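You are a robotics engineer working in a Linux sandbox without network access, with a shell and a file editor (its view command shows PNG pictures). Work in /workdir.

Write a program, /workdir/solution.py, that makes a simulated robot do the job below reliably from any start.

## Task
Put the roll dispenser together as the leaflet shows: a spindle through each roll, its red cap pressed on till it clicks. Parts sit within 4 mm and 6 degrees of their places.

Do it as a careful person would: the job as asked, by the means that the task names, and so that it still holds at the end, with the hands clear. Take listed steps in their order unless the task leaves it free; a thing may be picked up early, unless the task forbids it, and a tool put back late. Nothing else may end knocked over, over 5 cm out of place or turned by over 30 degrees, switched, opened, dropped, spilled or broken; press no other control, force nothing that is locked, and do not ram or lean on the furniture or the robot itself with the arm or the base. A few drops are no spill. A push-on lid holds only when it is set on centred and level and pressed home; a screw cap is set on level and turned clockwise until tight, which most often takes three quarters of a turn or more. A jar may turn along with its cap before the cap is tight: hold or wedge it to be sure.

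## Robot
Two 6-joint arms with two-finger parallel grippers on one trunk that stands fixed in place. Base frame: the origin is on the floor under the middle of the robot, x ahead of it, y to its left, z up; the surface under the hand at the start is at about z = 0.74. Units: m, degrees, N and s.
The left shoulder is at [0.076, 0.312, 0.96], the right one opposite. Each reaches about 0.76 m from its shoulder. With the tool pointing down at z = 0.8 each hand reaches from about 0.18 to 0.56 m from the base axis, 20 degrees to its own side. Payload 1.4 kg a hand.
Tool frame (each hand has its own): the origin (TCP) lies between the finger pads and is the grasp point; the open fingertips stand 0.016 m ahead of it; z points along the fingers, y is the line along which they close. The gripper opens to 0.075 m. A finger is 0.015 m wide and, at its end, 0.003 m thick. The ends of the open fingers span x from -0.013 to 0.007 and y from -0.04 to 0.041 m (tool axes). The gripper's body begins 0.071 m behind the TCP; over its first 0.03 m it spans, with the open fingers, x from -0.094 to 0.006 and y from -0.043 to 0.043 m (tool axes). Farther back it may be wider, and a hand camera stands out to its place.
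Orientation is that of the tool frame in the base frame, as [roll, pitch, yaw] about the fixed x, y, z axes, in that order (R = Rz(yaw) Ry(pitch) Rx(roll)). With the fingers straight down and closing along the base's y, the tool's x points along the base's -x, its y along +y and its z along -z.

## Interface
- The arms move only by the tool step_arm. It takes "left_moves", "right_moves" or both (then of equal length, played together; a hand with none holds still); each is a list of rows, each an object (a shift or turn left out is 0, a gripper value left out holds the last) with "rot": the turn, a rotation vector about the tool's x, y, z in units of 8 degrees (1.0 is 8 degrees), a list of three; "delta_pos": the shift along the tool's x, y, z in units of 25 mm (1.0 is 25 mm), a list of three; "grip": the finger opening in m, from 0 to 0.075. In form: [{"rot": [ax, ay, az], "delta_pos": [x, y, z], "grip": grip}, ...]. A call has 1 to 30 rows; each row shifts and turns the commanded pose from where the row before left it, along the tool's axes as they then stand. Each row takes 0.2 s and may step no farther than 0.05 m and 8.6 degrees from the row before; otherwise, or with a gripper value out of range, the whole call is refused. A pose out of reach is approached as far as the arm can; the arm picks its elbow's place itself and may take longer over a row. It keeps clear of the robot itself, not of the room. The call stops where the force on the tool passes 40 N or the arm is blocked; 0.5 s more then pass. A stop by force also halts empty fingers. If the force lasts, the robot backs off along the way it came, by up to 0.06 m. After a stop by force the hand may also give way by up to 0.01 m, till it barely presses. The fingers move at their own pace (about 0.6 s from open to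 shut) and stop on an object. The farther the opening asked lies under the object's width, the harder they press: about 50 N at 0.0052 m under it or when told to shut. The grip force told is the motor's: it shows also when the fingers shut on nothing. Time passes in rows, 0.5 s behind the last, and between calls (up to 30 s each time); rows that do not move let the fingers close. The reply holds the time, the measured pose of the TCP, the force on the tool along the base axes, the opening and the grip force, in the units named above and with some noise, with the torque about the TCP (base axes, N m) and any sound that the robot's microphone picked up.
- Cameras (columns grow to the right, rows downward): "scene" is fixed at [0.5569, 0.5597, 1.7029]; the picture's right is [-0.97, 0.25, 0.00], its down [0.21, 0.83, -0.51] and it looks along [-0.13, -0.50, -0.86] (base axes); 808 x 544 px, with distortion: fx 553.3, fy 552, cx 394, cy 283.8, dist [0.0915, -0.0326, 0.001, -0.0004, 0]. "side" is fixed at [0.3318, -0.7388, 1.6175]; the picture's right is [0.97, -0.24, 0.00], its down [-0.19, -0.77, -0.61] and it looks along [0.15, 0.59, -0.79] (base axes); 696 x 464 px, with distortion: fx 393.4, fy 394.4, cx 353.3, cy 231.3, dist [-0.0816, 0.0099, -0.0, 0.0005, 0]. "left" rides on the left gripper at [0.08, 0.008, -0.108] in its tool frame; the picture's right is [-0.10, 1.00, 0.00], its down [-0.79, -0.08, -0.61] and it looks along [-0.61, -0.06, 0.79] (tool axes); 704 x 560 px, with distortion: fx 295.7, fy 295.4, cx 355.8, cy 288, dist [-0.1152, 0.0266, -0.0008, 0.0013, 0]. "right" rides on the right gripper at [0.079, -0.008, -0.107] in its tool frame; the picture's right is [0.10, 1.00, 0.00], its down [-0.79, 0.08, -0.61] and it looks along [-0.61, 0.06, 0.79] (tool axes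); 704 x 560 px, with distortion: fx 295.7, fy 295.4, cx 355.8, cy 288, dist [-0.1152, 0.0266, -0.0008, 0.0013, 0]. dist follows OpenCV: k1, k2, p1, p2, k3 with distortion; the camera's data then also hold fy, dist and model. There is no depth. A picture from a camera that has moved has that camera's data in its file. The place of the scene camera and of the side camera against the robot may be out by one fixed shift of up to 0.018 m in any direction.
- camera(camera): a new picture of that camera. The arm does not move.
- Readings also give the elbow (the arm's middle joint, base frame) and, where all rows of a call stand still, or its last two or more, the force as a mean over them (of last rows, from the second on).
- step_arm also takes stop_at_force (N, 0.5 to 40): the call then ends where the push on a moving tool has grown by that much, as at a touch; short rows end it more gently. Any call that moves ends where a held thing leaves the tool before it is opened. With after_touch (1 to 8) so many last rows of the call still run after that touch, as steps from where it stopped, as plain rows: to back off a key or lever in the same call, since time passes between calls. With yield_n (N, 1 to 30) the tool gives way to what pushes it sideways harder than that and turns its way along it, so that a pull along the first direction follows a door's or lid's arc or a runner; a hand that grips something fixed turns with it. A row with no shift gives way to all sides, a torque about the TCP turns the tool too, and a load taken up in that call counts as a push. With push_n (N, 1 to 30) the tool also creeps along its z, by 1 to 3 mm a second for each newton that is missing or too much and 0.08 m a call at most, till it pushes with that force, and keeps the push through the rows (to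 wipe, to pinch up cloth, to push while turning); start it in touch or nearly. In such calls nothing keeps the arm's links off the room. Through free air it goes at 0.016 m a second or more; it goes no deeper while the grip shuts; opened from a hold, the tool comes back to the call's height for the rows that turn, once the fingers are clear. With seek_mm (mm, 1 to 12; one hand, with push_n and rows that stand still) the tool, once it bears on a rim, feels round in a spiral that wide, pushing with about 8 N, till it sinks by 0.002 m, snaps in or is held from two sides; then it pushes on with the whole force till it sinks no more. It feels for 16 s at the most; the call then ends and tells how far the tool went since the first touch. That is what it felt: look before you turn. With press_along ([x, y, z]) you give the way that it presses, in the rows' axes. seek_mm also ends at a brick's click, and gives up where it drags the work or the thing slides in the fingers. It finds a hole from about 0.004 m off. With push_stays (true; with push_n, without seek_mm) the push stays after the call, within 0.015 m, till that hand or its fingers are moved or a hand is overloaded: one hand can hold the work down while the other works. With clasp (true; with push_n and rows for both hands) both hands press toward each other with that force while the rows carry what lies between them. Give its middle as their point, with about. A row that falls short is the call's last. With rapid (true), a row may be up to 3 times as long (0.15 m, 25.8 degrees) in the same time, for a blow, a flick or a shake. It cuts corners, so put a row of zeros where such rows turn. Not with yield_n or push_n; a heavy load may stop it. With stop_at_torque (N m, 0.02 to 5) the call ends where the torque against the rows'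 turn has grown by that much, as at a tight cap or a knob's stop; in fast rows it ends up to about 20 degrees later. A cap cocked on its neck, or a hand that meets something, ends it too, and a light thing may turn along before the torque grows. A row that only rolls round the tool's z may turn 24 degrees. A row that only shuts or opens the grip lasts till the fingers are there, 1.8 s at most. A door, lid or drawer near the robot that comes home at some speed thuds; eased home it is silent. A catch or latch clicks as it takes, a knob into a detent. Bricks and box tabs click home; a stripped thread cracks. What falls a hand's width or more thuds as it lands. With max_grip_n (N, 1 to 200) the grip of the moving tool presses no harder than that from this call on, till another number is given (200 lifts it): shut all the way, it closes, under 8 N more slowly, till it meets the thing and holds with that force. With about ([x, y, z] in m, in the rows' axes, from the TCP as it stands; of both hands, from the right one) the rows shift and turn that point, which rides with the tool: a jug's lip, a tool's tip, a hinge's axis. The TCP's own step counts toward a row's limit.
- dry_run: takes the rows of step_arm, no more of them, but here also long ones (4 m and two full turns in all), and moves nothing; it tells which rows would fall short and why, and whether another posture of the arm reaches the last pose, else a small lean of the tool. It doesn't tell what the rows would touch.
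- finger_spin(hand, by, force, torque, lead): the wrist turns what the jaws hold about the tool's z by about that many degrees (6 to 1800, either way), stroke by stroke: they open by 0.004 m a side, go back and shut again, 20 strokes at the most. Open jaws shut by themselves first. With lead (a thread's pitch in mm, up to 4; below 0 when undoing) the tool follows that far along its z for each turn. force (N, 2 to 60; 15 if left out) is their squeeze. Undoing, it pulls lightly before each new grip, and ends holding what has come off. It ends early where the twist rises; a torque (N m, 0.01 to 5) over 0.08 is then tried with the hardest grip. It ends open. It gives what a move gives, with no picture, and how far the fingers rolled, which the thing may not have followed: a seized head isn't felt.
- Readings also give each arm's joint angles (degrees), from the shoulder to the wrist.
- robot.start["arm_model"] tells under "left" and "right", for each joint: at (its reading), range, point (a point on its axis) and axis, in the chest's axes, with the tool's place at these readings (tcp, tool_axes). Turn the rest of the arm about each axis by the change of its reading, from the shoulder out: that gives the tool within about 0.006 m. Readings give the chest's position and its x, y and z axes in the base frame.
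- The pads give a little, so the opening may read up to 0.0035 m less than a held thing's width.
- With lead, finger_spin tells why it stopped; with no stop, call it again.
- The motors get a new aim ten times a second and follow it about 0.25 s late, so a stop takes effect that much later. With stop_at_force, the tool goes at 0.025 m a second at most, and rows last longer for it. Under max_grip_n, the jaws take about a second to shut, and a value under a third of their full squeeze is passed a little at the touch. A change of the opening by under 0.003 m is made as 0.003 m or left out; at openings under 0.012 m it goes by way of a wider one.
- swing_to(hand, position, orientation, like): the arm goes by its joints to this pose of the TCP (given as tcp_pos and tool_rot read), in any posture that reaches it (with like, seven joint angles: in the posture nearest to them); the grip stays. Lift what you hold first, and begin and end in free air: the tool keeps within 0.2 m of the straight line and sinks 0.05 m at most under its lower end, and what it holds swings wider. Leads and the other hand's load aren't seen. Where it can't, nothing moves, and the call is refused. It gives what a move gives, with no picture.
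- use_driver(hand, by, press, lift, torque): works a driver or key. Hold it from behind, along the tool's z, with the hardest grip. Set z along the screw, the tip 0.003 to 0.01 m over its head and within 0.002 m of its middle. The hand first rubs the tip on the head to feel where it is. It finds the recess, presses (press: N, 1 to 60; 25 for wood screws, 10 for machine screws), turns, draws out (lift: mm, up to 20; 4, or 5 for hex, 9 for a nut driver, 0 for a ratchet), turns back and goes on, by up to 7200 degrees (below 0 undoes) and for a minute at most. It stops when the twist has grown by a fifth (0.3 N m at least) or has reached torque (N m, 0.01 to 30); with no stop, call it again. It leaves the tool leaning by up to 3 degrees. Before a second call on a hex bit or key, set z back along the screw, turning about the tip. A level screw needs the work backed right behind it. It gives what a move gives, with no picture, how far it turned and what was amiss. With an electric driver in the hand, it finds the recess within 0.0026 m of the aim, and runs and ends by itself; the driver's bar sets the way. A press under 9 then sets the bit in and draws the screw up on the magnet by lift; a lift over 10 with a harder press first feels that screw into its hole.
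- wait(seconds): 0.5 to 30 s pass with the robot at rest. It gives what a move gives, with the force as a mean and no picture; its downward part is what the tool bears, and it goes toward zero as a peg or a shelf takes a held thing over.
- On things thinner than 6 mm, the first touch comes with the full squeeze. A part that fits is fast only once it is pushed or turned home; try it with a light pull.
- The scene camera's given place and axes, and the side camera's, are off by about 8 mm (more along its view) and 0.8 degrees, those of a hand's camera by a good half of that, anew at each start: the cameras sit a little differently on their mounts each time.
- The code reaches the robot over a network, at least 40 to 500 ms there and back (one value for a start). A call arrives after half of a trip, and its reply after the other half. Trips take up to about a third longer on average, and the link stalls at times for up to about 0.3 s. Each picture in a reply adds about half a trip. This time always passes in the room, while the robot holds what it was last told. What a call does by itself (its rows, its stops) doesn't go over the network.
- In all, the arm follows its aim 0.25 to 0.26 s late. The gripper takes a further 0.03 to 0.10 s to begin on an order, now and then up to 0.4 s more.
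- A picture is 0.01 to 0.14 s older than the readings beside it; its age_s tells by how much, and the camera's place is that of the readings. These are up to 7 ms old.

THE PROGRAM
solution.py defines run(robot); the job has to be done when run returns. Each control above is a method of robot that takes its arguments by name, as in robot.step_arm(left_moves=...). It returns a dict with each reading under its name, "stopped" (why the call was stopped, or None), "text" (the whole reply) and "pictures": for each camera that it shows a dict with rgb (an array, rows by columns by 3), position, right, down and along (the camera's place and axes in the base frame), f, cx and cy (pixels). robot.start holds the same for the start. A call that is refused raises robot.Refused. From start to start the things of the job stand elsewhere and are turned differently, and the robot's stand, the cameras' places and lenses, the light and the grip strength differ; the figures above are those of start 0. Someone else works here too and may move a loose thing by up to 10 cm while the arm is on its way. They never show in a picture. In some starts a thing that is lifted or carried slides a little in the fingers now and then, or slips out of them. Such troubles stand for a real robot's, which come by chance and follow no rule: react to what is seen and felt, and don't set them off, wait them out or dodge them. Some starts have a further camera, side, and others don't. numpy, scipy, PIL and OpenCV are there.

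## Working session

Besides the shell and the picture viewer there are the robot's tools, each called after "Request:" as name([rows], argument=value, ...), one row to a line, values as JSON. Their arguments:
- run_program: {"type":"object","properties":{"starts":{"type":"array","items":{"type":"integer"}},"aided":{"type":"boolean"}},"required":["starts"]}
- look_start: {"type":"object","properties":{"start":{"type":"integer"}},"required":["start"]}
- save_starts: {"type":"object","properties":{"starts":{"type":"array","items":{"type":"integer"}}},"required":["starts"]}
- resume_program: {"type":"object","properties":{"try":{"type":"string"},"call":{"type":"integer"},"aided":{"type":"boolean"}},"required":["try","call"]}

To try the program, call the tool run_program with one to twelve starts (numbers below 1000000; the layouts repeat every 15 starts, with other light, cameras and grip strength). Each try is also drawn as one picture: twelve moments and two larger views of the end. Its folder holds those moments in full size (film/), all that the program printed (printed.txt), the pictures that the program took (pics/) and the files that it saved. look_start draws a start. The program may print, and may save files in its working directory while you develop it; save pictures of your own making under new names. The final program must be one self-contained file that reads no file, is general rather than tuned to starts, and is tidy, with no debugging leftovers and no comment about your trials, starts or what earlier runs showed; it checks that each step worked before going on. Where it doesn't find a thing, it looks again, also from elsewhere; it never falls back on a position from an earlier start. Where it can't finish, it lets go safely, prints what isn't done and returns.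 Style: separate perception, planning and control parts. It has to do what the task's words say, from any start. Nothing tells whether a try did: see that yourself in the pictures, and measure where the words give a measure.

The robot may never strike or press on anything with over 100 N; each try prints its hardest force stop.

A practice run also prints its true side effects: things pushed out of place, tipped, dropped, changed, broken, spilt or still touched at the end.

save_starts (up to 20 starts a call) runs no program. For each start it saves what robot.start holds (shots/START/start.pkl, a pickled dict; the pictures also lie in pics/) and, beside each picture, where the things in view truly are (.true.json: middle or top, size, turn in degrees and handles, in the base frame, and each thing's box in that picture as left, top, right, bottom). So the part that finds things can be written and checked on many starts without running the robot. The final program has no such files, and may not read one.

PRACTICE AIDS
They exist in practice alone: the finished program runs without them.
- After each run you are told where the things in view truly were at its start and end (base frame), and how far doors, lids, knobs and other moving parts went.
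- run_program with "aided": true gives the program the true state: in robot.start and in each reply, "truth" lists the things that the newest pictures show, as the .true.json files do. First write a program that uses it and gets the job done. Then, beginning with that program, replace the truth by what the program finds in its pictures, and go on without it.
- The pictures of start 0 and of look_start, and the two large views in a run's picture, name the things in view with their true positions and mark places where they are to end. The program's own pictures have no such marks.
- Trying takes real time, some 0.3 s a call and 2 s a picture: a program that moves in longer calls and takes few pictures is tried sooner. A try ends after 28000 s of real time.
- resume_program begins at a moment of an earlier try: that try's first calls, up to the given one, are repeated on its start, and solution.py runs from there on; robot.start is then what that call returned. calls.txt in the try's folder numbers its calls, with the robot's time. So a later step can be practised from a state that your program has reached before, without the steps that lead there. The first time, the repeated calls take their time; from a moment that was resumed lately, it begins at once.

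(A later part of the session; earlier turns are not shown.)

```bash
cd /workdir; cat src/h_work.py src/i_arms.py
```

```text
# ======================================================================================
# Planning: how each part is held, and where it goes
# ======================================================================================
SPINDLE_HOME, SPINDLE_START, CAP_HOME, CAP_START = 0.004, 0.258, -0.127, -0.152
BAR_SEAT = pose((0, PEG_ROW, PLATE_TOP + 0.011))
ABOVE = 0.05
Hold = namedtuple('Hold', 'width opening force')
HOLDS = {'frame': Hold(0.008, 0.03, 200), 'bar': Hold(0.02, 0.036, 200),
         **dict.fromkeys(ROLLS, Hold(0.044, 0.058, 20)), **dict.fromkeys(SPINDLES + CAPS, Hold(0.027, 0.044, 200))}


def end_grasps(side, table):
    """Grasps of a knob or cap in which the fingers point toward the frame but stay off its wall."""
    poses = [grasp_pose(side * along * MM, side * pitch * DEG, flip, 0.006) for along, pitch, flip, _ in table]
    return Grasps(np.array(poses), np.array(table)[:, 3])


def wall_grasps():
    """The frame is drawn by the tooth of a wall that is nearest to its middle."""
    grasps = grasps_of([0], range(-30, 31, 10), 0.0)
    teeth = [pose((side * 0.109, -0.008, 0.04), turn(EZ * np.pi / 2)) for side in (1, -1)]
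    return Grasps(np.vstack([tooth @ grasps.poses for tooth in teeth]), np.tile(grasps.costs, 2))


KNOB_GRASPS = end_grasps(1, [(125.5, 25, 0, 0), (130, 33, 1, 0.3), (124.5, 16, 0, 0.2), (128, 40, 1, 0.6),
                             (124, 6, 0, 0.5), (124.5, -5, 0, 0.9), (126.5, 33, 0, 1)])
CAP_GRASPS = end_grasps(-1, [(2, 33, 1, 0), (6, 33, 0, 0.3), (1.5, 22, 1, 0.3), (4, 40, 0, 0.6),
                             (1.5, 10, 1, 0.7), (1.5, -2, 1, 1.2), (2.5, 42, 1, 1.3)])
# The hands and grasps that fit a part, and the wider choice of grasps that serves to shift it.
FITTING = {'frame': (HANDS, wall_grasps()), 'bar': (HANDS, grasps_of((-25, 0, 25), range(-27, 28, 9), 0.012)),
           **dict.fromkeys(ROLLS, (HANDS, grasps_of(range(-30, 31, 15), range(-36, 37, 9), 0.008))),
           **dict.fromkeys(SPINDLES, (['right'], KNOB_GRASPS)), **dict.fromkeys(CAPS, (['left'], CAP_GRASPS))}
SHIFTING = {'bar': grasps_of(range(-80, 81, 20), range(-45, 46, 9), 0.009, 40),
            **dict.fromkeys(ROLLS, grasps_of(range(-80, 81, 20), range(-45, 46, 9), 0.008)),
            **dict.fromkeys(SPINDLES, grasps_of([123], range(-36, 37, 9), 0.006, 200)),
            **dict.fromkeys(CAPS, grasps_of([0], range(-45, 46, 9), 0.006))}


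def on_axis(cradle, x=0.0, up=0.0):
    """A pose on a cradle's axis, in the frame's own axes."""
    return pose((x, CRADLES[cradle], AXIS_HEIGHT + up))


def spindle_pose(cradle, x, knob_up, tip_up):
    """The same for a spindle whose two ends ride so much above the axis."""
    slope = (knob_up - tip_up) / (KNOB_FACE + SPINDLE_HALF)
    return on_axis(cradle, x, tip_up + slope * SPINDLE_HALF) @ spun(EY * -slope)


def with_tip_moved(spindle, shift):
    """A spindle's pose, swung about its knob."""
    knob = apply(spindle, EX * KNOB_FACE)
    return pose(knob) @ spun(np.cross(shift, EX) / (KNOB_FACE + SPINDLE_HALF)) @ pose(-knob) @ spindle


def pick_station(belief, name):
    """Where a thing lies now; the bar can be taken a little askew, as the jaws then square it."""
    most_lean = 0 if name == 'frame' else 18 if name == 'bar' else 42
    opening = 0.053 if name in ROLLS and belief.parent[name] == 'frame' else HOLDS[name].opening
    lifts = (0,) if most_lean == 0 else (0, 3, 6, 9) if name in ROLLS else (0, 3, 6) if name == 'bar' else (0, 2, 4)
    return round_station([[levelled(belief.pose(name))]], [0], opening, (), most_lean, lifts)


def seat_station(belief, name, seat):
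    """A roll or the bar is lowered onto its seat in the frame, either way round."""
    places = [belief.pose('frame') @ seat @ way_round for way_round in BOTH_WAYS]
    opening, most_lean = (0.026, 0) if name == 'bar' else (0.053, 42)
    return round_station([[T, shifted(T, EZ * ABOVE)] for T in places], [0, 0], opening, (name,), most_lean)


LANE_STOPS = (SPINDLE_HOME, 0.016, 0.041, 0.08, 0.14, 0.19, 0.222, SPINDLE_START)


def lane_station(belief, name, cradle):
    """A spindle's poses from home back to where it sets out; its knob rides high where it has to."""
    frame, rows, costs = belief.pose('frame'), [], []
    space = Space(belief, 'right', (name, 'frame', *ROLLS))
    for rise in (0, 1, 2):
        knob_ups = np.interp(LANE_STOPS, (0.01, 0.04, 0.16), (0.001, 0.002 + 0.002 * rise, 0.002 + 0.007 * rise))
        row = [frame @ spindle_pose(cradle, x, up, 0.003) for x, up in zip(LANE_STOPS, knob_ups)]
        rows.append(row + [shifted(row[-1], EZ * 0.03)])
        costs.append(0.3 * rise + narrowness(space.gaps(row, thing_skin(belief.shapes[name])).min()))
    return round_station(rows, costs, 0.042, (name,), 30)


def cap_station(belief, name, cradle):
    places = [belief.pose('frame') @ on_axis(cradle, x, up) for x, up in ((CAP_HOME, 0), (CAP_START, 0), (CAP_START, 0.03))]
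    return round_station([places], [0], 0.042, (name, belief.seated(SPINDLES, cradle)), 30)


def plan_hook(belief, name):
    """A hand, and the two poses between which its shut fingers draw a long thing nearer."""
    bar, radius = levelled(belief.pose(name)), belief.shapes[name].high[1] / MM
    bar = bar if bar[:2, 1] @ (bar[:2, 3] - shoulder('left' if bar[1, 3] > 0 else 'right')[:2]) > 0 else bar @ HALF_TURN
    table = lattice((-50, 0, 50), radius + np.arange(8, 33, 4), (-7, -4, -1), range(20, 51, 5), (0, 15, 165, 180, 195, 345))
    poses = [pose(np.array([x, y, z]) * MM) @ pose(R=turn(EX * lean * DEG) @ turn(EZ * spin * DEG) @ TOOL_DOWN)
             @ pose(EZ * -0.016) for x, y, z, lean, spin in table]
    clear = Space(belief, 'right').hand_gaps(bar @ poses, 0.0, far=0.008) > 2 * MM
    grasps = Grasps(np.array(poses)[clear], (table[:, 1] / 20 + table[:, 2] / 4 + table[:, 3] / 30)[clear])
    row = [bar @ pose(EY * -way) for way in (0, 0.04, 0.075)]
    choice = choose_grasp(belief, HANDS, grasps, [Station(np.array([row]), np.zeros(1), 0.0, (name,))])
    return choice and (choice.hand, row[0] @ choice.grasp, row[-1] @ choice.grasp)


# ======================================================================================
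# Planning: room to work in
# ======================================================================================
# Areas in the frame's own axes (middle, half size): under the frame, at the spindles' way in,
# along all of their lane, and where the caps are pressed on.
FOOTPRINT = (0.0, 0.0), (0.113, 0.104)
GATE = (0.143, 0.016), (0.03, 0.088)
LANE = (0.265, 0.016), (0.152, 0.088)
CAP_SIDE = (-0.185, 0.016), (0.075, 0.088)
LEANS = (-22, -11, 0, 11, 22)
Slide = namedtuple('Slide', 'cost way in_the_way')


def outside(areas, sites, points):
    """How far points stay outside the areas of a frame at one site or at many."""
    local = (points[..., :2] - sites[..., None, :2, 3]) @ sites[..., :2, :2]
    return np.min([(np.abs(local - middle) - half).max(-1) for middle, half in areas], 0)


def inside_table(belief, points):
    low, high = belief.table_top
    return np.minimum(points[..., :2] - low, high - points[..., :2]).min(-1)


def ground_plan(belief, names):
    points = np.vstack([apply(belief.pose(name), thing_skin(belief.shapes[name])) for name in names] + [np.zeros((1, 3))])
    points = points[points[:, 2] < TABLE + 0.12]
    return points[np.unique(np.round(points[:, :2] / 0.012), axis=0, return_index=True)[1]]


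def lying_about(belief, names):
    return [name for name in names if belief.knows(name) and belief.parent[name] is None]


def fixtures(belief):
    """What stays where it is: the leaflet, the rest and the spindles on it."""
    return lying_about(belief, ('leaflet', 'rest')) + belief.children('rest')


def frame_gaps(belief, sites, names):
    """How far the things stay from a frame at each of the sites."""
    return outside([FOOTPRINT], sites, ground_plan(belief, names)).min(-1)


def edge_gaps(belief, sites):
    """How far its corners stay inside the table's edge and in front of the robot's platform."""
    corners = np.swapaxes(sites[..., :3, :3] @ lattice((-0.113, 0.113), (-0.104, 0.104), [0]).T + sites[..., :3, 3:], -1, -2)
    return np.minimum(inside_table(belief, corners) + 0.025, corners[..., 0] - 0.165).min(-1)


def in_lanes(belief, sites, name):
    """Whether a thing lies where the spindles or the caps come in."""
    return (outside([LANE, CAP_SIDE], sites, ground_plan(belief, [name])).min(-1) < 0.015) & (name not in ROLLS)


def loose_things(belief):
    return lying_about(belief, (*ROLLS, *SPINDLES, *CAPS, 'bar'))


def rooms_along(belief, hands, rows, grasps, leans=LEANS):
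    """The joints' least room along rows of poses, for each hand and grasp, at the lean that suits it best."""
    tools = np.array([[spun(EX * lean * DEG) @ grasp for grasp in grasps] for lean in leans])
    slant = 18 * DEG * (1 + tools[:, :, 2, 2])
    return np.concatenate([(belief.joints_for(hand, rows[..., None, None, :, :] @ tools)[1].min(-3) - slant).max(-2)
                           for hand in hands], -1)


def fitting_rooms(belief, name, sites):
    """The same for fitting a part: by site of the frame, by cradle that it may go to, and by hand and grasp."""
    if name in SPINDLES + CAPS:
        xs = (CAP_HOME, CAP_START) if name in CAPS else (SPINDLE_HOME, 0.09, 0.18, SPINDLE_START)
        rows = [[on_axis(cradle, x, 0.01) for x in xs] for cradle in (0, 2)]
    else:
        seat = BAR_SEAT if name == 'bar' else on_axis(ROLLS.index(name))
        rows = [[seat, shifted(seat, EZ * HOVER)]]
    hands, grasps = FITTING[name]
    return rooms_along(belief, hands, sites[:, None, None] @ rows, usual_grasps(grasps), LEANS if name in SPINDLES + CAPS else [0])


def work_costs(belief, sites):
    """How near to their limits the joints come at each site of the frame, and how many parts need two grasps."""
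    rooms, costs = [], np.zeros(len(sites))
    for names in (SPINDLES, CAPS, ['bar'], ROLLS[:1]):
        hands, grasps = FITTING[names[0]]
        fits = fitting_rooms(belief, names[0], sites)
        rooms.append(fits.max(2).min(1))
        for name in filter(belief.knows, names):
            picks = rooms_along(belief, hands, belief.pose(name)[None], usual_grasps(grasps))
            costs += 0.8 * ramp(np.minimum(fits, picks).max(2), 7 * DEG, 0).mean(1)
    room = np.min(rooms, 0)
    return np.where(room > DEG, costs + 4 * ramp(room, 14 * DEG, DEG) ** 2, np.inf)


def site_costs(belief, sites):
    """What speaks against doing the job at each site: the table's edge, fixtures, and the arms' reach."""
    fixed = ground_plan(belief, fixtures(belief))
    gap, gate, lane = (outside(areas, sites, fixed).min(1) for areas in ([FOOTPRINT], [GATE, CAP_SIDE], [LANE]))
    gap = np.minimum(gap, edge_gaps(belief, sites))
    costs = 3 * ramp(gap, 0.045, 0.015) ** 2 + 3 * ramp(gate, 0.05, 0.0) ** 2 + ramp(lane, 0.025, 0.0)
    costs[(gap < 0.015) | (gate < 0)] = np.inf
    for batch in np.array_split(np.flatnonzero(np.isfinite(costs)), 10):
        costs[batch] += work_costs(belief, sites[batch])
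    return costs + 0.3 * sum(in_lanes(belief, sites, name) for name in loose_things(belief))


def plan_slide(belief, site):
    """The best way to slide the frame to a site, round a corner if need be, and what has to be shifted first."""
    start = belief.pose('frame')
    short = wrap(heading(site) - heading(start))
    angles = [short] + [short - np.copysign(2 * np.pi, short)] * bool(abs(short) > 120 * DEG)
    table = lattice(*[np.arange(-3, 4) * 0.035] * 2, (0.05, 0.5, 0.95), angles)
    corners = np.c_[(start[:2, 3] + site[:2, 3]) / 2 + table[:, :2], table[:, 2] * table[:, 3]]
    ends = np.c_[np.tile(site[:2, 3], (len(table), 1)), table[:, 3]]
    states = np.concatenate([np.linspace(np.r_[start[:2, 3], 0], corners, 11), np.linspace(corners, ends, 11)[1:]])
    ways = flat_pose(states[..., 0], states[..., 1], TABLE, heading(start) + states[..., 2])

    def judged(gaps, least):
        return (gaps < min(gaps[0, 0] - 3 * MM, least)).any(0), 2 * (ramp(gaps, 0.035, 0.01) ** 2).mean(0)
    blocked, costs = judged(np.minimum(frame_gaps(belief, ways, fixtures(belief)), edge_gaps(belief, ways)), 0.014)
    costs += np.where(blocked, np.inf, 1.5 * norm(np.diff(states, axis=0) * (1, 1, 0.1), axis=2).sum(0))
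    hits = {}
    for name in loose_things(belief):
        hits[name], tight = judged(frame_gaps(belief, ways, [name]), 0.02)
        costs += np.where(hits[name], 0.7, tight)
    best = np.argmin(costs)
    return Slide(costs[best], ways[:, best], [name for name in hits if hits[name][best]])


def slide_station(slide):
    """All of a slide or, where no one grasp can follow it that far, its first part."""
    rows = [slide.way[np.linspace(last, 0, 21).round().astype(int)] for last in (20, 15, 11, 7)]
    costs = np.array([0, 3, 3.5, 4]) + (0 if np.isfinite(slide.cost) else np.inf)
    return Station(np.array(rows), costs, HOLDS['frame'].opening, ('frame', *slide.in_the_way))


def choose_site(belief):
    """Where the frame had best stand, so that one hand can work at each of its ends."""
    now = belief.pose('frame')
    x, y, yaw = lattice(range(320, 531, 15), range(-260, 381, 20), range(-120, -59, 6)).T
    sites = np.vstack([[now], flat_pose(x * MM, y * MM, TABLE, yaw * DEG)])
    costs = site_costs(belief, sites)
    guesses = costs + 1.5 * norm(sites[:, :2, 3] - now[:2, 3], axis=1)
    guesses += 0.7 * sum(frame_gaps(belief, sites, [name]) < 0.02 for name in loose_things(belief))
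    tried, best = [], (costs[0] - 0.4, now)
    for k in np.argsort(guesses):
        if guesses[k] >= best[0] or len(tried) > 15:
            break
        if all(norm(sites[k, :2, 3] - place) > 0.025 for place in tried):
            tried.append(sites[k, :2, 3])
            slide = plan_slide(belief, sites[k])
            stations = [pick_station(belief, 'frame')._replace(skip=slide.in_the_way), slide_station(slide)]
            if costs[k] + slide.cost < best[0] and choose_grasp(belief, *FITTING['frame'], stations):
                best = costs[k] + slide.cost, sites[k]
    return best[1]


def free_spots(belief, name, sites):
    """Poses of a thing on the table that are clear of the work at the frame's sites, and their room."""
    shape = belief.shapes[name]
    x, y, yaw = lattice(range(250, 581, 30), range(-600, 601, 30), range(0, 360, 30)).T
    spots = flat_pose(x * MM, y * MM, 0, yaw * DEG) @ stance(name)
    axis = spots[:, None, :3, 3] + spots[:, None, :3, 0] * np.linspace(shape.low[0], shape.high[0], 9)[:, None]
    others = ground_plan(belief, [other for other in belief.known() if other != name and belief.parent[other] not in HANDS])
    gaps = [cKDTree(others[:, :2]).query(axis[..., :2])[0], inside_table(belief, axis) - 0.01, axis[..., 0] - 0.18]
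    gaps += [outside([FOOTPRINT], site, axis) - 0.015 for site in sites]
    for area, parts in ((LANE, SPINDLES), (GATE, CAPS), (CAP_SIDE, CAPS)):
        if name not in ROLLS and any(belief.parent.get(part) != 'frame' for part in parts):
            gaps.append(outside([area], sites[-1], axis))
    gap = np.min(gaps, (0, 2)) - shape.high[1]
    return spots[gap > 0.024], gap[gap > 0.024]


def spot_station(belief, name, sites, targets=()):
    """The best free spots to which a thing can be brought, and from which it can go on to the frame.

    The frame is to stand at the last of the sites; the targets, where known, are the thing's stations there.
    """
    def linked(hands, grasps, elsewhere):
        rooms = [rooms_along(belief, hands, spots[:, None], backed(grasps, way), [0]) for way in (0, HOVER)]
        return np.min(rooms, 0) - 5 * np.maximum(min(elsewhere.max(), 7 * DEG) - elsewhere, 0)
    now, (spots, gap) = belief.pose(name), free_spots(belief, name, sites)
    if belief.parent[name] in HANDS:
        there = linked([belief.parent[name]], upright_grasp(belief.local[name])[None], np.zeros(1))
    else:
        grasps = usual_grasps(SHIFTING[name])
        there = linked(HANDS, grasps, rooms_along(belief, HANDS, levelled(now)[None], grasps))
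    hands, grasps = FITTING[name][0], usual_grasps(FITTING[name][1])
    fits = fitting_rooms(belief, name, sites[-1][None])[0].min(0)
    if targets:
        choices = [choose_grasp(belief, [hand], one_grasp(grasp), targets) for hand in hands for grasp in grasps]
        fits = np.array([(8 - choice.cost if choice else -20) * DEG for choice in choices])
    onward = linked(hands, grasps, fits)
    way = norm(spots[:, :2, 3] - now[:2, 3], axis=1)
    costs = 2 * ramp(gap, 0.06, 0.024) ** 2 + 1.5 * way + 3 * (way < 0.06) * (spots[:, :3, 0] @ now[:3, 0] > 0.9)
    costs += 2 * ramp(onward.max(1), 14 * DEG, 0) ** 2 + 10 * ramp(onward.max(1), 2 * DEG, -30 * DEG)
    order = np.argsort(costs + 12 * ramp(there.max(1), 6 * DEG, -10 * DEG))
    yaws = np.arctan2(spots[order, 1, 0], spots[order, 0, 0]).round(2)
    best = order[sorted({*range(16), *(k for yaw in set(yaws) for k in np.flatnonzero(yaws == yaw)[:2])})]
    tools = spots[best] @ grasps[onward[best].argmax(1) % len(grasps)]
    tight = ramp(Space(belief, hands[0], (name,)).hand_gaps(tools, HOLDS[name].opening, 9), 0.012, 0.002)
    rows = [[spots[k], shifted(spots[k], EZ * ABOVE)] for k in best]
    return round_station(rows, costs[best] + 5 * tight, HOLDS[name].opening, (name,), 0 if name == 'bar' else 18)
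# ======================================================================================
# Control
# ======================================================================================
class Trouble(Exception):
    """A step didn't work; the message says what was seen or felt."""


Push = namedtuple('Push', 'force point')
NO_PUSH = Push(np.zeros(3), np.zeros(3))
TOOL_POINTS = ((0, 0, 0), (0.05, 0, 0), (0, 0.05, 0))


class Arms:
    """Moves the tools to where they truly are to be, and keeps the belief's readings fresh.

    The joints are springs: to bear a load, each motor's aim has to lead its joint by some angle.
    """
    ROW_TIME, ROW_TURN, ROW_SHIFT = 0.2, 8 * DEG, 0.025

    def __init__(self, robot, belief):
        self.robot, self.belief = robot, belief
        self.push, self.clicks = dict.fromkeys(HANDS, NO_PUSH), 0
        self.take(robot.start)
        self.aim = dict(belief.read_joints)

    def take(self, reply):
        self.reply = reply
        self.clicks += any(word in str(reply.get('heard')) for word in ('snap', 'click'))
        for hand in HANDS:
            self.belief.set_reading(hand, self.reading(hand))
            self.belief.opening[hand] = reply[f'{hand}_width']

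    def reading(self, hand):
        R = Rotation.from_euler('xyz', self.reply[f'{hand}_tool_rot'], degrees=True).as_matrix()
        return pose(self.reply[f'{hand}_tcp_pos'], R)

    def push_lead(self, hand, q):
        """The lead that makes the tool exert its push."""
        T, points, axes = chain(q)
        return np.cross(axes, apply(T, self.push[hand].point) - points) @ self.push[hand].force / JOINT_STIFFNESS

    def spare_lead(self, hand):
        """The lead beyond that, which friction and unknown loads take up."""
        q = self.belief.read_joints[hand]
        return self.aim[hand] - q - self.push_lead(hand, q)

    def aims(self, hand, joints, speed, ease=False):
        """The motors' aims, row by row, that go through these true joint angles; with ease they shed the spare lead."""
        way = np.vstack([self.belief.joints(hand), *joints]) - self.belief.local[f'joints {hand}']
        way = np.vstack([way[0], *(joint_line(a, b, 2 * DEG) for a, b in zip(way, way[1:]))])
        way += [self.push_lead(hand, q) for q in way] + np.outer(np.linspace(1, 1 - ease, len(way)), self.spare_lead(hand))
        way[1:] = np.clip(way[1:], JOINT_LOW + (0, 0, ELBOW_KINK, 0, 0, 0), JOINT_HIGH)
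        poses = [chain(q)[0] for q in way]
        twists = np.array([twist_between(a, b) for a, b in zip(poses, poses[1:])])
        shares = np.maximum(norm(twists[:, :3], axis=1) / (speed * self.ROW_TIME),
                            norm(twists[:, 3:], axis=1) / (self.ROW_TURN * min(1, speed / 0.15)))
        clock = np.r_[0, np.cumsum(shares + 1e-9)]
        ticks = np.linspace(0, clock[-1], int(clock[-1]) + 2)[1:]
        return list(np.transpose([np.interp(ticks, clock, q) for q in way.T]))

    def rows(self, hand, aims):
        poses = [chain(q)[0] for q in [self.aim[hand], *aims]]
        steps = [inverse(a) @ b for a, b in zip(poses, poses[1:])]
        return [{'rot': list(turn_vector(step[:3, :3]) / self.ROW_TURN),
                 'delta_pos': list(step[:3, 3] / self.ROW_SHIFT)} for step in steps]

    def play(self, aims, grips=None, **options):
        """Moves one hand or both through their aims; returns why they were stopped, if they were."""
        count = max(map(len, aims.values()))
        aims = {hand: own + own[-1:] * (count - len(own)) for hand, own in aims.items()}
        for first in range(0, count, 30):
            moves = {f'{hand}_moves': self.rows(hand, own[first:first + 30]) for hand, own in aims.items()}
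            for hand, opening in (grips or {}).items():
                moves[f'{hand}_moves'][0]['grip'] = opening
            try:
                self.take(self.robot.step_arm(**moves, **options))
            except self.robot.Refused as refusal:
                raise Trouble(f'a move was refused: {refusal}') from None
            stopped = self.reply['stopped']
            if stopped:
                self.take(self.robot.wait(seconds=1))
            for hand, own in aims.items():
                self.aim[hand] = self.belief.read_joints[hand] if stopped else own[:first + 30][-1]
                self.push[hand] = NO_PUSH if stopped else self.push[hand]
            self.check_loads()
            if stopped:
                return stopped
        return None

    def check_loads(self):
        for hand in HANDS:
            load = self.belief.load(hand)
            if load and self.belief.opening[hand] < 0.6 * HOLDS[load].width:
                self.belief.forget(load)
                raise Trouble(f'the {load} is no longer in the {hand} hand')

    def joints_for(self, hand, tools):
        joints, room = self.belief.joints_for(hand, tools)
        if np.min(room) < min(self.belief.joints_for(hand, self.belief.pose(hand))[1], 0) - 1.5 * DEG:
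            raise Trouble(f'the {hand} hand cannot reach there')
        return joints

    def way_to(self, hand, tool, opening=None):
        return plan_way(self.belief, hand, self.joints_for(hand, tool), max(self.belief.opening[hand], opening or 0))

    def travel(self, hand, way, opening=None, speed=0.22):
        """Goes through the air along a planned way."""
        empty = not self.belief.load(hand)
        stopped = self.play({hand: self.aims(hand, way, speed, empty)}, None if opening is None else {hand: opening})
        if stopped:
            raise Trouble(f'the {hand} hand was stopped on its way: {stopped}')
        if empty and np.abs(self.spare_lead(hand)).max() > 1.2 * DEG:
            self.aim[hand] = self.belief.read_joints[hand]

    def line(self, hand, *tools, speed=0.08, ease=False):
        """Goes along straight lines through the poses."""
        corners = [self.belief.pose(hand), *tools]
        poses = [T for a, b in zip(corners, corners[1:]) for T in line_of_poses(a, b, 0.01)]
        stopped = self.play({hand: self.aims(hand, self.joints_for(hand, poses), speed, ease)})
        if stopped:
            raise Trouble(f'the {hand} hand was stopped: {stopped}')

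    def miss(self, hand, tool, points=TOOL_POINTS):
        """How far the worst of these points of the tool's frame is from where the pose would have it."""
        return norm(apply(self.belief.pose(hand), points) - apply(tool, points), axis=1).max()

    def settle(self, hand, tool, tolerance=1.5 * MM, points=TOOL_POINTS[:1]):
        """Works off what the soft joints fall short by."""
        for _ in range(3):
            if self.miss(hand, tool, points) > tolerance:
                self.line(hand, tool)

    def exert(self, pushes):
        """Changes the hands' pushes (forces in the base frame, at points of the tools) without moving them."""
        aims = {}
        for hand, push in pushes.items():
            spare, q = self.spare_lead(hand), self.belief.read_joints[hand]
            self.push[hand] = push
            aims[hand] = list(joint_line(self.aim[hand], q + spare + self.push_lead(hand, q), 2 * DEG))
        return self.play(aims)

    def grip(self, hand, opening, force=200):
        self.play({hand: [self.aim[hand]]}, {hand: opening}, max_grip_n=force)
        return self.belief.opening[hand]
```

```bash
cd /workdir; cat src/j_hands.py src/l_run.py src/x_dev.py
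```

```text
# ======================================================================================
# Control: looking, taking and laying down
# ======================================================================================
PARKING = {hand: pose((0.27, 0.42 * SIDE[hand], 0.97), TOOL_DOWN) for hand in HANDS}
SURVEY = [(hand, pose((x, y * SIDE[hand], z), tool_turn(azimuth * SIDE[hand] * DEG, lean * DEG, spin * SIDE[hand] * DEG)))
          for hand in ('right', 'left')
          for x, y, z, azimuth, lean, spin in ((0.36, 0.36, 0.95, 0, 10, 0), (0.40, 0.12, 0.93, -25, 20, 50))]


class Handler:
    """The skills that all steps of the job share."""

    def __init__(self, robot):
        self.robot, self.belief = robot, Belief()
        self.eyes, self.arms = Eyes(self.belief), Arms(robot, self.belief)
        self.fixed_cameras = [name for name in FIXED_CAMERAS if name in robot.start['pictures']]

    # ---- moving ----
    def go(self, hand, tool, opening=None, beside_other=False):
        """Brings a hand to a pose; the other one makes way unless they are to work together."""
        belief, arms, other = self.belief, self.arms, OTHER[hand]
        if arms.miss(hand, tool) < 0.015 and (opening is None or abs(opening - belief.opening[hand]) < 3 * MM):
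            return arms.settle(hand, tool, points=TOOL_POINTS)
        if not beside_other and norm(belief.pose(other)[:2, 3] - tool[:2, 3]) < 0.33:
            self.park(other)
        way = arms.way_to(hand, tool, opening)
        if way is None and not beside_other:
            self.park(other)
            way = arms.way_to(hand, tool, opening)
        if way is None:
            raise Trouble(f'the {hand} hand has no clear way')
        return arms.travel(hand, way, opening)

    def park(self, hand):
        if self.arms.miss(hand, PARKING[hand]) > 0.03 and not self.belief.load(hand):
            way = self.arms.way_to(hand, PARKING[hand])
            self.arms.travel(hand, way or [self.arms.joints_for(hand, PARKING[hand])], speed=0.22 if way else 0.08)

    def back_off(self, hand, distance=HOVER):
        """Draws the fingers back as far as the joints allow, or else upward."""
        tool = self.belief.pose(hand)
        ways = [[backed(tool, along), shifted(backed(tool, along), EZ * up)]
                for along, up in ((distance, 0), (0.03, distance - 0.03), (0.0, distance), (0.03, 0))]
        rooms = [min(self.belief.joints_for(hand, way)[1].min(), 0) for way in ways]
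        self.arms.line(hand, *ways[np.argmax(rooms)], ease=True)

    # ---- looking ----
    def look(self, camera, wanted=()):
        picture = self.robot.camera(camera=camera)['pictures'][camera]
        return self.eyes.see(camera, picture, self.arms.reading(camera) if camera in HANDS else None, wanted)

    def look_from_afar(self):
        for hand in HANDS:
            self.park(hand)
        return set().union(*map(self.look, self.fixed_cameras))

    def free_hands(self):
        return [hand for hand in HANDS if not self.belief.load(hand)]

    def look_at(self, targets, rays, wanted=(), distances=(0.2, 0.26, 0.32)):
        """Looks at some points with a free hand's camera, along one of the rays."""
        view = plan_view(self.belief, self.free_hands(), np.array(targets), rays, distances)
        if view is None:
            return set()
        self.go(*view, OPEN)
        return self.look(view[0], wanted)

    def look_over(self, point, wanted=(), reach=0.1):
        """Looks down on the surroundings of a point."""
        targets = point + np.vstack([np.zeros(3), lattice((-reach, reach), (-reach, reach), [0])])
        return self.look_at(targets, downward(np.arange(8) * np.pi / 4, (15, 35)), wanted, (0.26, 0.32))

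    def survey(self, wanted=None):
        """Looks over the table with each free hand, which also shows how its joints' readings are off."""
        for hand, tool in SURVEY:
            if hand in self.free_hands() and not (wanted and self.belief.knows(wanted)):
                if self.belief.joints_for(hand, tool)[1] > 0 and Space(self.belief, hand).hand_gaps(tool, OPEN) > 0.02:
                    self.go(hand, tool, OPEN)
                    self.look(hand)

    def find(self, name):
        """Looks for a thing that isn't where it was believed to be, from one place after another."""
        belief = self.belief
        for camera in self.fixed_cameras:
            if name in self.look(camera, [name]):
                return
        place = belief.pose(name)[:3, 3] if belief.knows(name) else belief.lost_at.get(name)
        if place is not None and name in self.look_over(np.r_[place[:2], TABLE], [name]):
            return
        belief.forget(name)
        self.look_from_afar()
        self.survey(name)
        if not belief.knows(name):
            raise Trouble(f'the {name} is nowhere to be seen')

    def need(self, *names):
        for name in names:
            if not self.belief.knows(name):
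                self.find(name)

    # ---- taking ----
    def approach(self, name, plan):
        """Hovers over a thing till the plan, given the last one, agrees with what the hand's camera shows."""
        belief, choice, looked, checked = self.belief, None, None, False
        for _ in range(6):
            self.need(name, 'frame')
            choice = plan(choice)
            if choice is None:
                return None
            tool = pick_station(belief, name).places[choice.picks[0], 0] @ choice.grasp
            if looked == choice.hand and self.arms.miss(choice.hand, backed(tool, HOVER)) < 0.012:
                return choice.hand, tool
            self.go(choice.hand, backed(tool, HOVER), pick_station(belief, name).opening)
            looked = choice.hand
            if name not in self.look(choice.hand, [name]) and not checked:
                self.find(name)
                checked = True
        raise Trouble(f'the {name} does not stay where it is seen')

    def take(self, name, hands, grasps, targets):
        """Grips a thing in a way that suits the stations that it goes to; returns the hand, or None if none does."""
        belief, arms = self.belief, self.arms

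        def plan(last):
            stations = [pick_station(belief, name), *targets()]
            return last and keep_grasp(belief, last.hand, last.grasp, stations) or choose_grasp(belief, hands, grasps, stations)
        ready = self.approach(name, plan)
        if ready is None:
            return None
        hand, tool = ready
        self.close_in(hand, tool, name)
        return hand

    def close_in(self, hand, tool, name):
        """Goes down onto a thing and shuts the fingers on it."""
        arms, hold, opening = self.arms, HOLDS[name], self.belief.opening[hand]
        arms.line(hand, backed(tool, 0.03), tool, speed=0.07)
        if arms.miss(hand, tool) < 7 * MM:
            arms.settle(hand, tool)
            if -4 * MM < arms.grip(hand, 0.0, hold.force) - hold.width < 3 * MM:
                return
        arms.grip(hand, opening)
        self.back_off(hand)
        raise Trouble(f'the {hand} hand did not get hold of the {name}')

    def lift(self, hand, name, height=0.06):
        self.belief.grasped(name, hand)
        tool = self.belief.pose(hand)
        if self.belief.joints_for(hand, shifted(tool, EZ * height))[1] > 0:
            self.arms.line(hand, shifted(tool, EZ * 0.02), shifted(tool, EZ * height), speed=0.07)
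        else:
            self.arms.line(hand, shifted(backed(tool, 0.01), EZ * 0.01), backed(tool, height), speed=0.07)

    def fetch(self, name, targets):
        """Takes a thing up for fitting; one that lies awkwardly is first laid down elsewhere."""
        for _ in range(3):
            hand = self.take(name, *FITTING[name], targets)
            if hand:
                self.lift(hand, name)
                return hand
            self.shift(name, [self.belief.pose('frame')], targets())
        raise Trouble(f'no grasp fits the {name}')

    def shift(self, name, sites, targets=()):
        """Moves a thing to a free spot that is clear of the frame's work at the sites."""
        spots = spot_station(self.belief, name, sites, targets)
        hand = self.take(name, HANDS, SHIFTING[name], lambda: [spots])
        if hand:
            self.lift(hand, name)
            self.lay_down(hand, spot_station(self.belief, name, sites, targets))
        else:
            self.hook(name)

    def hook(self, name):
        """Draws a thing that no grasp reaches nearer with the shut fingers."""
        for step in range(3):
            plan = plan_hook(self.belief, name)
            if plan is None:
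                raise Trouble(f'the {name} is out of reach')
            hand, first, last = plan
            if step and self.arms.miss(hand, backed(first, HOVER)) < 0.012:
                break
            self.go(hand, backed(first, HOVER), OPEN)
            self.look(hand, [name])
        self.go(hand, backed(first, HOVER), OPEN)
        self.arms.grip(hand, 0.0)
        self.arms.line(hand, backed(first, 0.03), first, speed=0.05)
        self.arms.settle(hand, first)
        self.arms.line(hand, last, speed=0.04)
        self.arms.line(hand, shifted(last, (first - last)[:3, 3] * 0.1))
        self.back_off(hand)
        self.belief.forget(name)
        self.find(name)

    # ---- laying down ----
    def route(self, hand, station):
        """The station's row of poses that suits the way in which the hand holds its load."""
        name = self.belief.load(hand)
        choice = keep_grasp(self.belief, hand, upright_grasp(self.belief.local[name]), [station])
        if choice is None:
            raise Trouble(f'the {name} cannot be brought there as it is held')
        return station.places[choice.picks[0]]

    def tool_for(self, hand, place):
        """The tool's pose that brings its load to a place."""
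        return place @ upright_grasp(self.belief.local[self.belief.load(hand)])

    def lay_down(self, hand, spots):
        belief, name = self.belief, self.belief.load(hand)
        spot, above = self.route(hand, spots)
        self.go(hand, self.tool_for(hand, above))
        self.look(hand)
        self.arms.line(hand, self.tool_for(hand, shifted(spot, EZ * 0.012)))
        self.arms.line(hand, self.tool_for(hand, shifted(spot, EZ * -0.002)), speed=0.04)
        belief.laid_down(name)
        self.let_go(hand, HOLDS[name].opening)
        self.look(hand, [name])

    def let_go(self, hand, opening):
        self.arms.grip(hand, opening)
        self.back_off(hand)
def run(robot):
    Job(robot).run()
import pickle, time, os, traceback
np.set_printoptions(precision=1, suppress=True, linewidth=200)
TW = np.array([MM]*3+[DEG]*3)
KIND={'dispenser frame':['frame'],'spindle rest':['rest'],'food bag refill':['green roll'],'cling film refill':['white roll'],'baking paper refill':['brown roll'],'guide bar':['bar'],'spindle':list(SPINDLES),'end cap':list(CAPS)}
TRACE = open('trace.txt', 'w')
def say(*a):
    print(*a, file=TRACE, flush=True)
class Recorder:
    def __init__(self, robot):
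        self.robot, self.start, self.Refused, self.calls = robot, robot.start, robot.Refused, 0
        self.file = open('log.pkl', 'wb'); pickle.dump(('start', {}, robot.start), self.file); self.truth = robot.start.get('truth')
    def __getattr__(self, name):
        def call(**kw):
            r = getattr(self.robot, name)(**kw); self.calls += 1
            pickle.dump((name, kw, r), self.file); self.file.flush()
            if name == 'camera': self.truth = r.get('truth')
            return r
        return call
def short(n): return n.replace('spindle ', 's').replace(' roll', '').replace('ap ', '')
def compare(B, TR, names=THINGS):
    out = []
    for n in names:
        if not B.knows(n): out.append(short(n)+':-'); continue
        T = B.pose(n); c = [t for t in TR or [] if n in KIND.get(t['name'], []) and 'centre' in t]
        if not c: out.append('%s:(%d,%d,%d/%d)' % (short(n), *(T[:3, 3]/MM).round(), round(heading(T)/DEG))); continue
        t = min(c, key=lambda t: norm(t['centre'][:2]-T[:2, 3])); yaw = t['yaw']-(90 if n in SPINDLES+CAPS else 0)
        d = (apply(T, (0, 0, .029 if n == 'frame' else .012 if n == 'rest' else 0))-t['centre'])/MM
        out.append('%s:%d,%d,%d/%d' % (short(n), *d.round(), round(wrap(heading(T)/DEG-yaw, 180 if n in ROLLS+('bar', 'rest') else 360))))
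    return ' '.join(out)
def stack():
    return [f.name for f in traceback.extract_stack() if f.filename.endswith('solution.py') or f.filename == '<string>']
class DevArms(Arms):
    def play(self, aims, grips=None, **options):
        try:
            return super().play(aims, grips, **options)
        finally:
            r, B = self.reply, self.belief
            for h in aims:
                load = B.load(h); rel = ''
                if load and load != 'frame' and B.knows('frame'):
                    T = B.relative(load, 'frame')[0]
                    if norm(T[:3, 3]) < 0.32:
                        rel = 'on frame %s %s' % (apply(T, (-.133, 0, 0) if load in SPINDLES else (-.09, 0, 0) if load not in CAPS else (0, 0, 0))/MM, apply(T, (.111, 0, 0))/MM if load in SPINDLES else apply(T, (.09, 0, 0))/MM if load not in CAPS else T[:3, 0]/DEG)
                say('  %d t%.0f %s %s n%d at%s F%s w%.1f lead%s push%.0f' % (self.robot.calls, r['time'], '>'.join([f.name for f in traceback.extract_stack()][-4:-1]), h[0].upper(), len(aims[h]), (B.pose(h)[:3, 3]/MM).round().astype(int), np.round(r[h+'_wrist_force']).astype(int), r[h+'_width']/MM, np.round(self.spare_lead(h)/DEG).astype(int), norm(self.push[h].force)), rel, r['stopped'] or '', r.get('heard') or '')
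class DevJob(Job):
    def __init__(self, robot):
        super().__init__(Recorder(robot))
        self.arms = DevArms(self.robot, self.belief)
        self.steps_run = 0
    def state(self):
        return ({k: v for k, v in self.belief.__dict__.items() if k != 'shapes'}, {k: v for k, v in self.eyes.__dict__.items() if k != 'belief'},
                {'aim': self.arms.aim, 'push': {h: tuple(p) for h, p in self.arms.push.items()}}, {k: v for k, v in self.__dict__.items() if k not in ('robot', 'belief', 'eyes', 'arms') and not callable(v)})
    def load(self, path):
        b, e, a, j = pickle.load(open(path, 'rb')); self.belief.__dict__.update(b); self.eyes.__dict__.update(e); self.arms.aim = a['aim']; self.__dict__.update(j)
        self.begin = lambda: None
    def look(self, camera, wanted=()):
        picture = self.robot.camera(camera=camera)['pictures'][camera]
        pickle.dump(self.state()+(wanted,), open('pre%d.pkl' % self.robot.calls, 'wb'))
        before, t = set(self.belief.known()), time.process_time()
        seen = self.eyes.see(camera, picture, self.arms.reading(camera) if camera in HANDS else None, wanted)
        B = self.belief; lost = [n for n in before if not B.knows(n)]
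        say('%d LOOK %s by %s %.1fs' % (self.robot.calls, camera, traceback.extract_stack()[-2].name, time.process_time()-t), compare(B, self.robot.truth, [n for n in THINGS if n in seen and n != 'leaflet']),
            *(['MISSED', n] for n in wanted if n not in seen), *(['LOST', n] for n in lost))
        return seen
    def recover(self, trouble):
        say('TROUBLE', trouble, [f.name for f in traceback.extract_tb(trouble.__traceback__)]); print('  call', self.robot.calls)
        super().recover(trouble)
def traced(name):
    def method(self, *a, **k):
        pickle.dump(self.state(), open('step%d.pkl' % self.robot.calls, 'wb'))
        say('==== %s%s after call %d t%.0f' % (name, a, self.robot.calls, self.arms.reply['time']))
        return getattr(Job, name)(self, *a, **k)
    return method
for _name in ('place_frame', 'seat_roll', 'centre_roll', 'fit_spindle', 'fit_cap', 'fit_bar', 'inspect'):
    setattr(DevJob, _name, traced(_name))
RESUME, MOST_TROUBLES = None, 4
class Enough(Exception): pass
def run(robot):
    job = DevJob(robot)
    if RESUME: job.load(RESUME)
    recover, count = job.recover, [0]
    def limited(trouble):
        count[0] += 1
        if count[0] > MOST_TROUBLES: say('TROUBLE', trouble); raise Enough(str(trouble))
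        recover(trouble)
    job.recover = limited
    try: job.run()
    except Exception: traceback.print_exc(limit=-5); say(traceback.format_exc())
    say('END', job.robot.calls, compare(job.belief, job.robot.truth))
    for n in job.belief.children('frame'): say('   ', n, job.belief.local[n][:3, 3]/MM)
```

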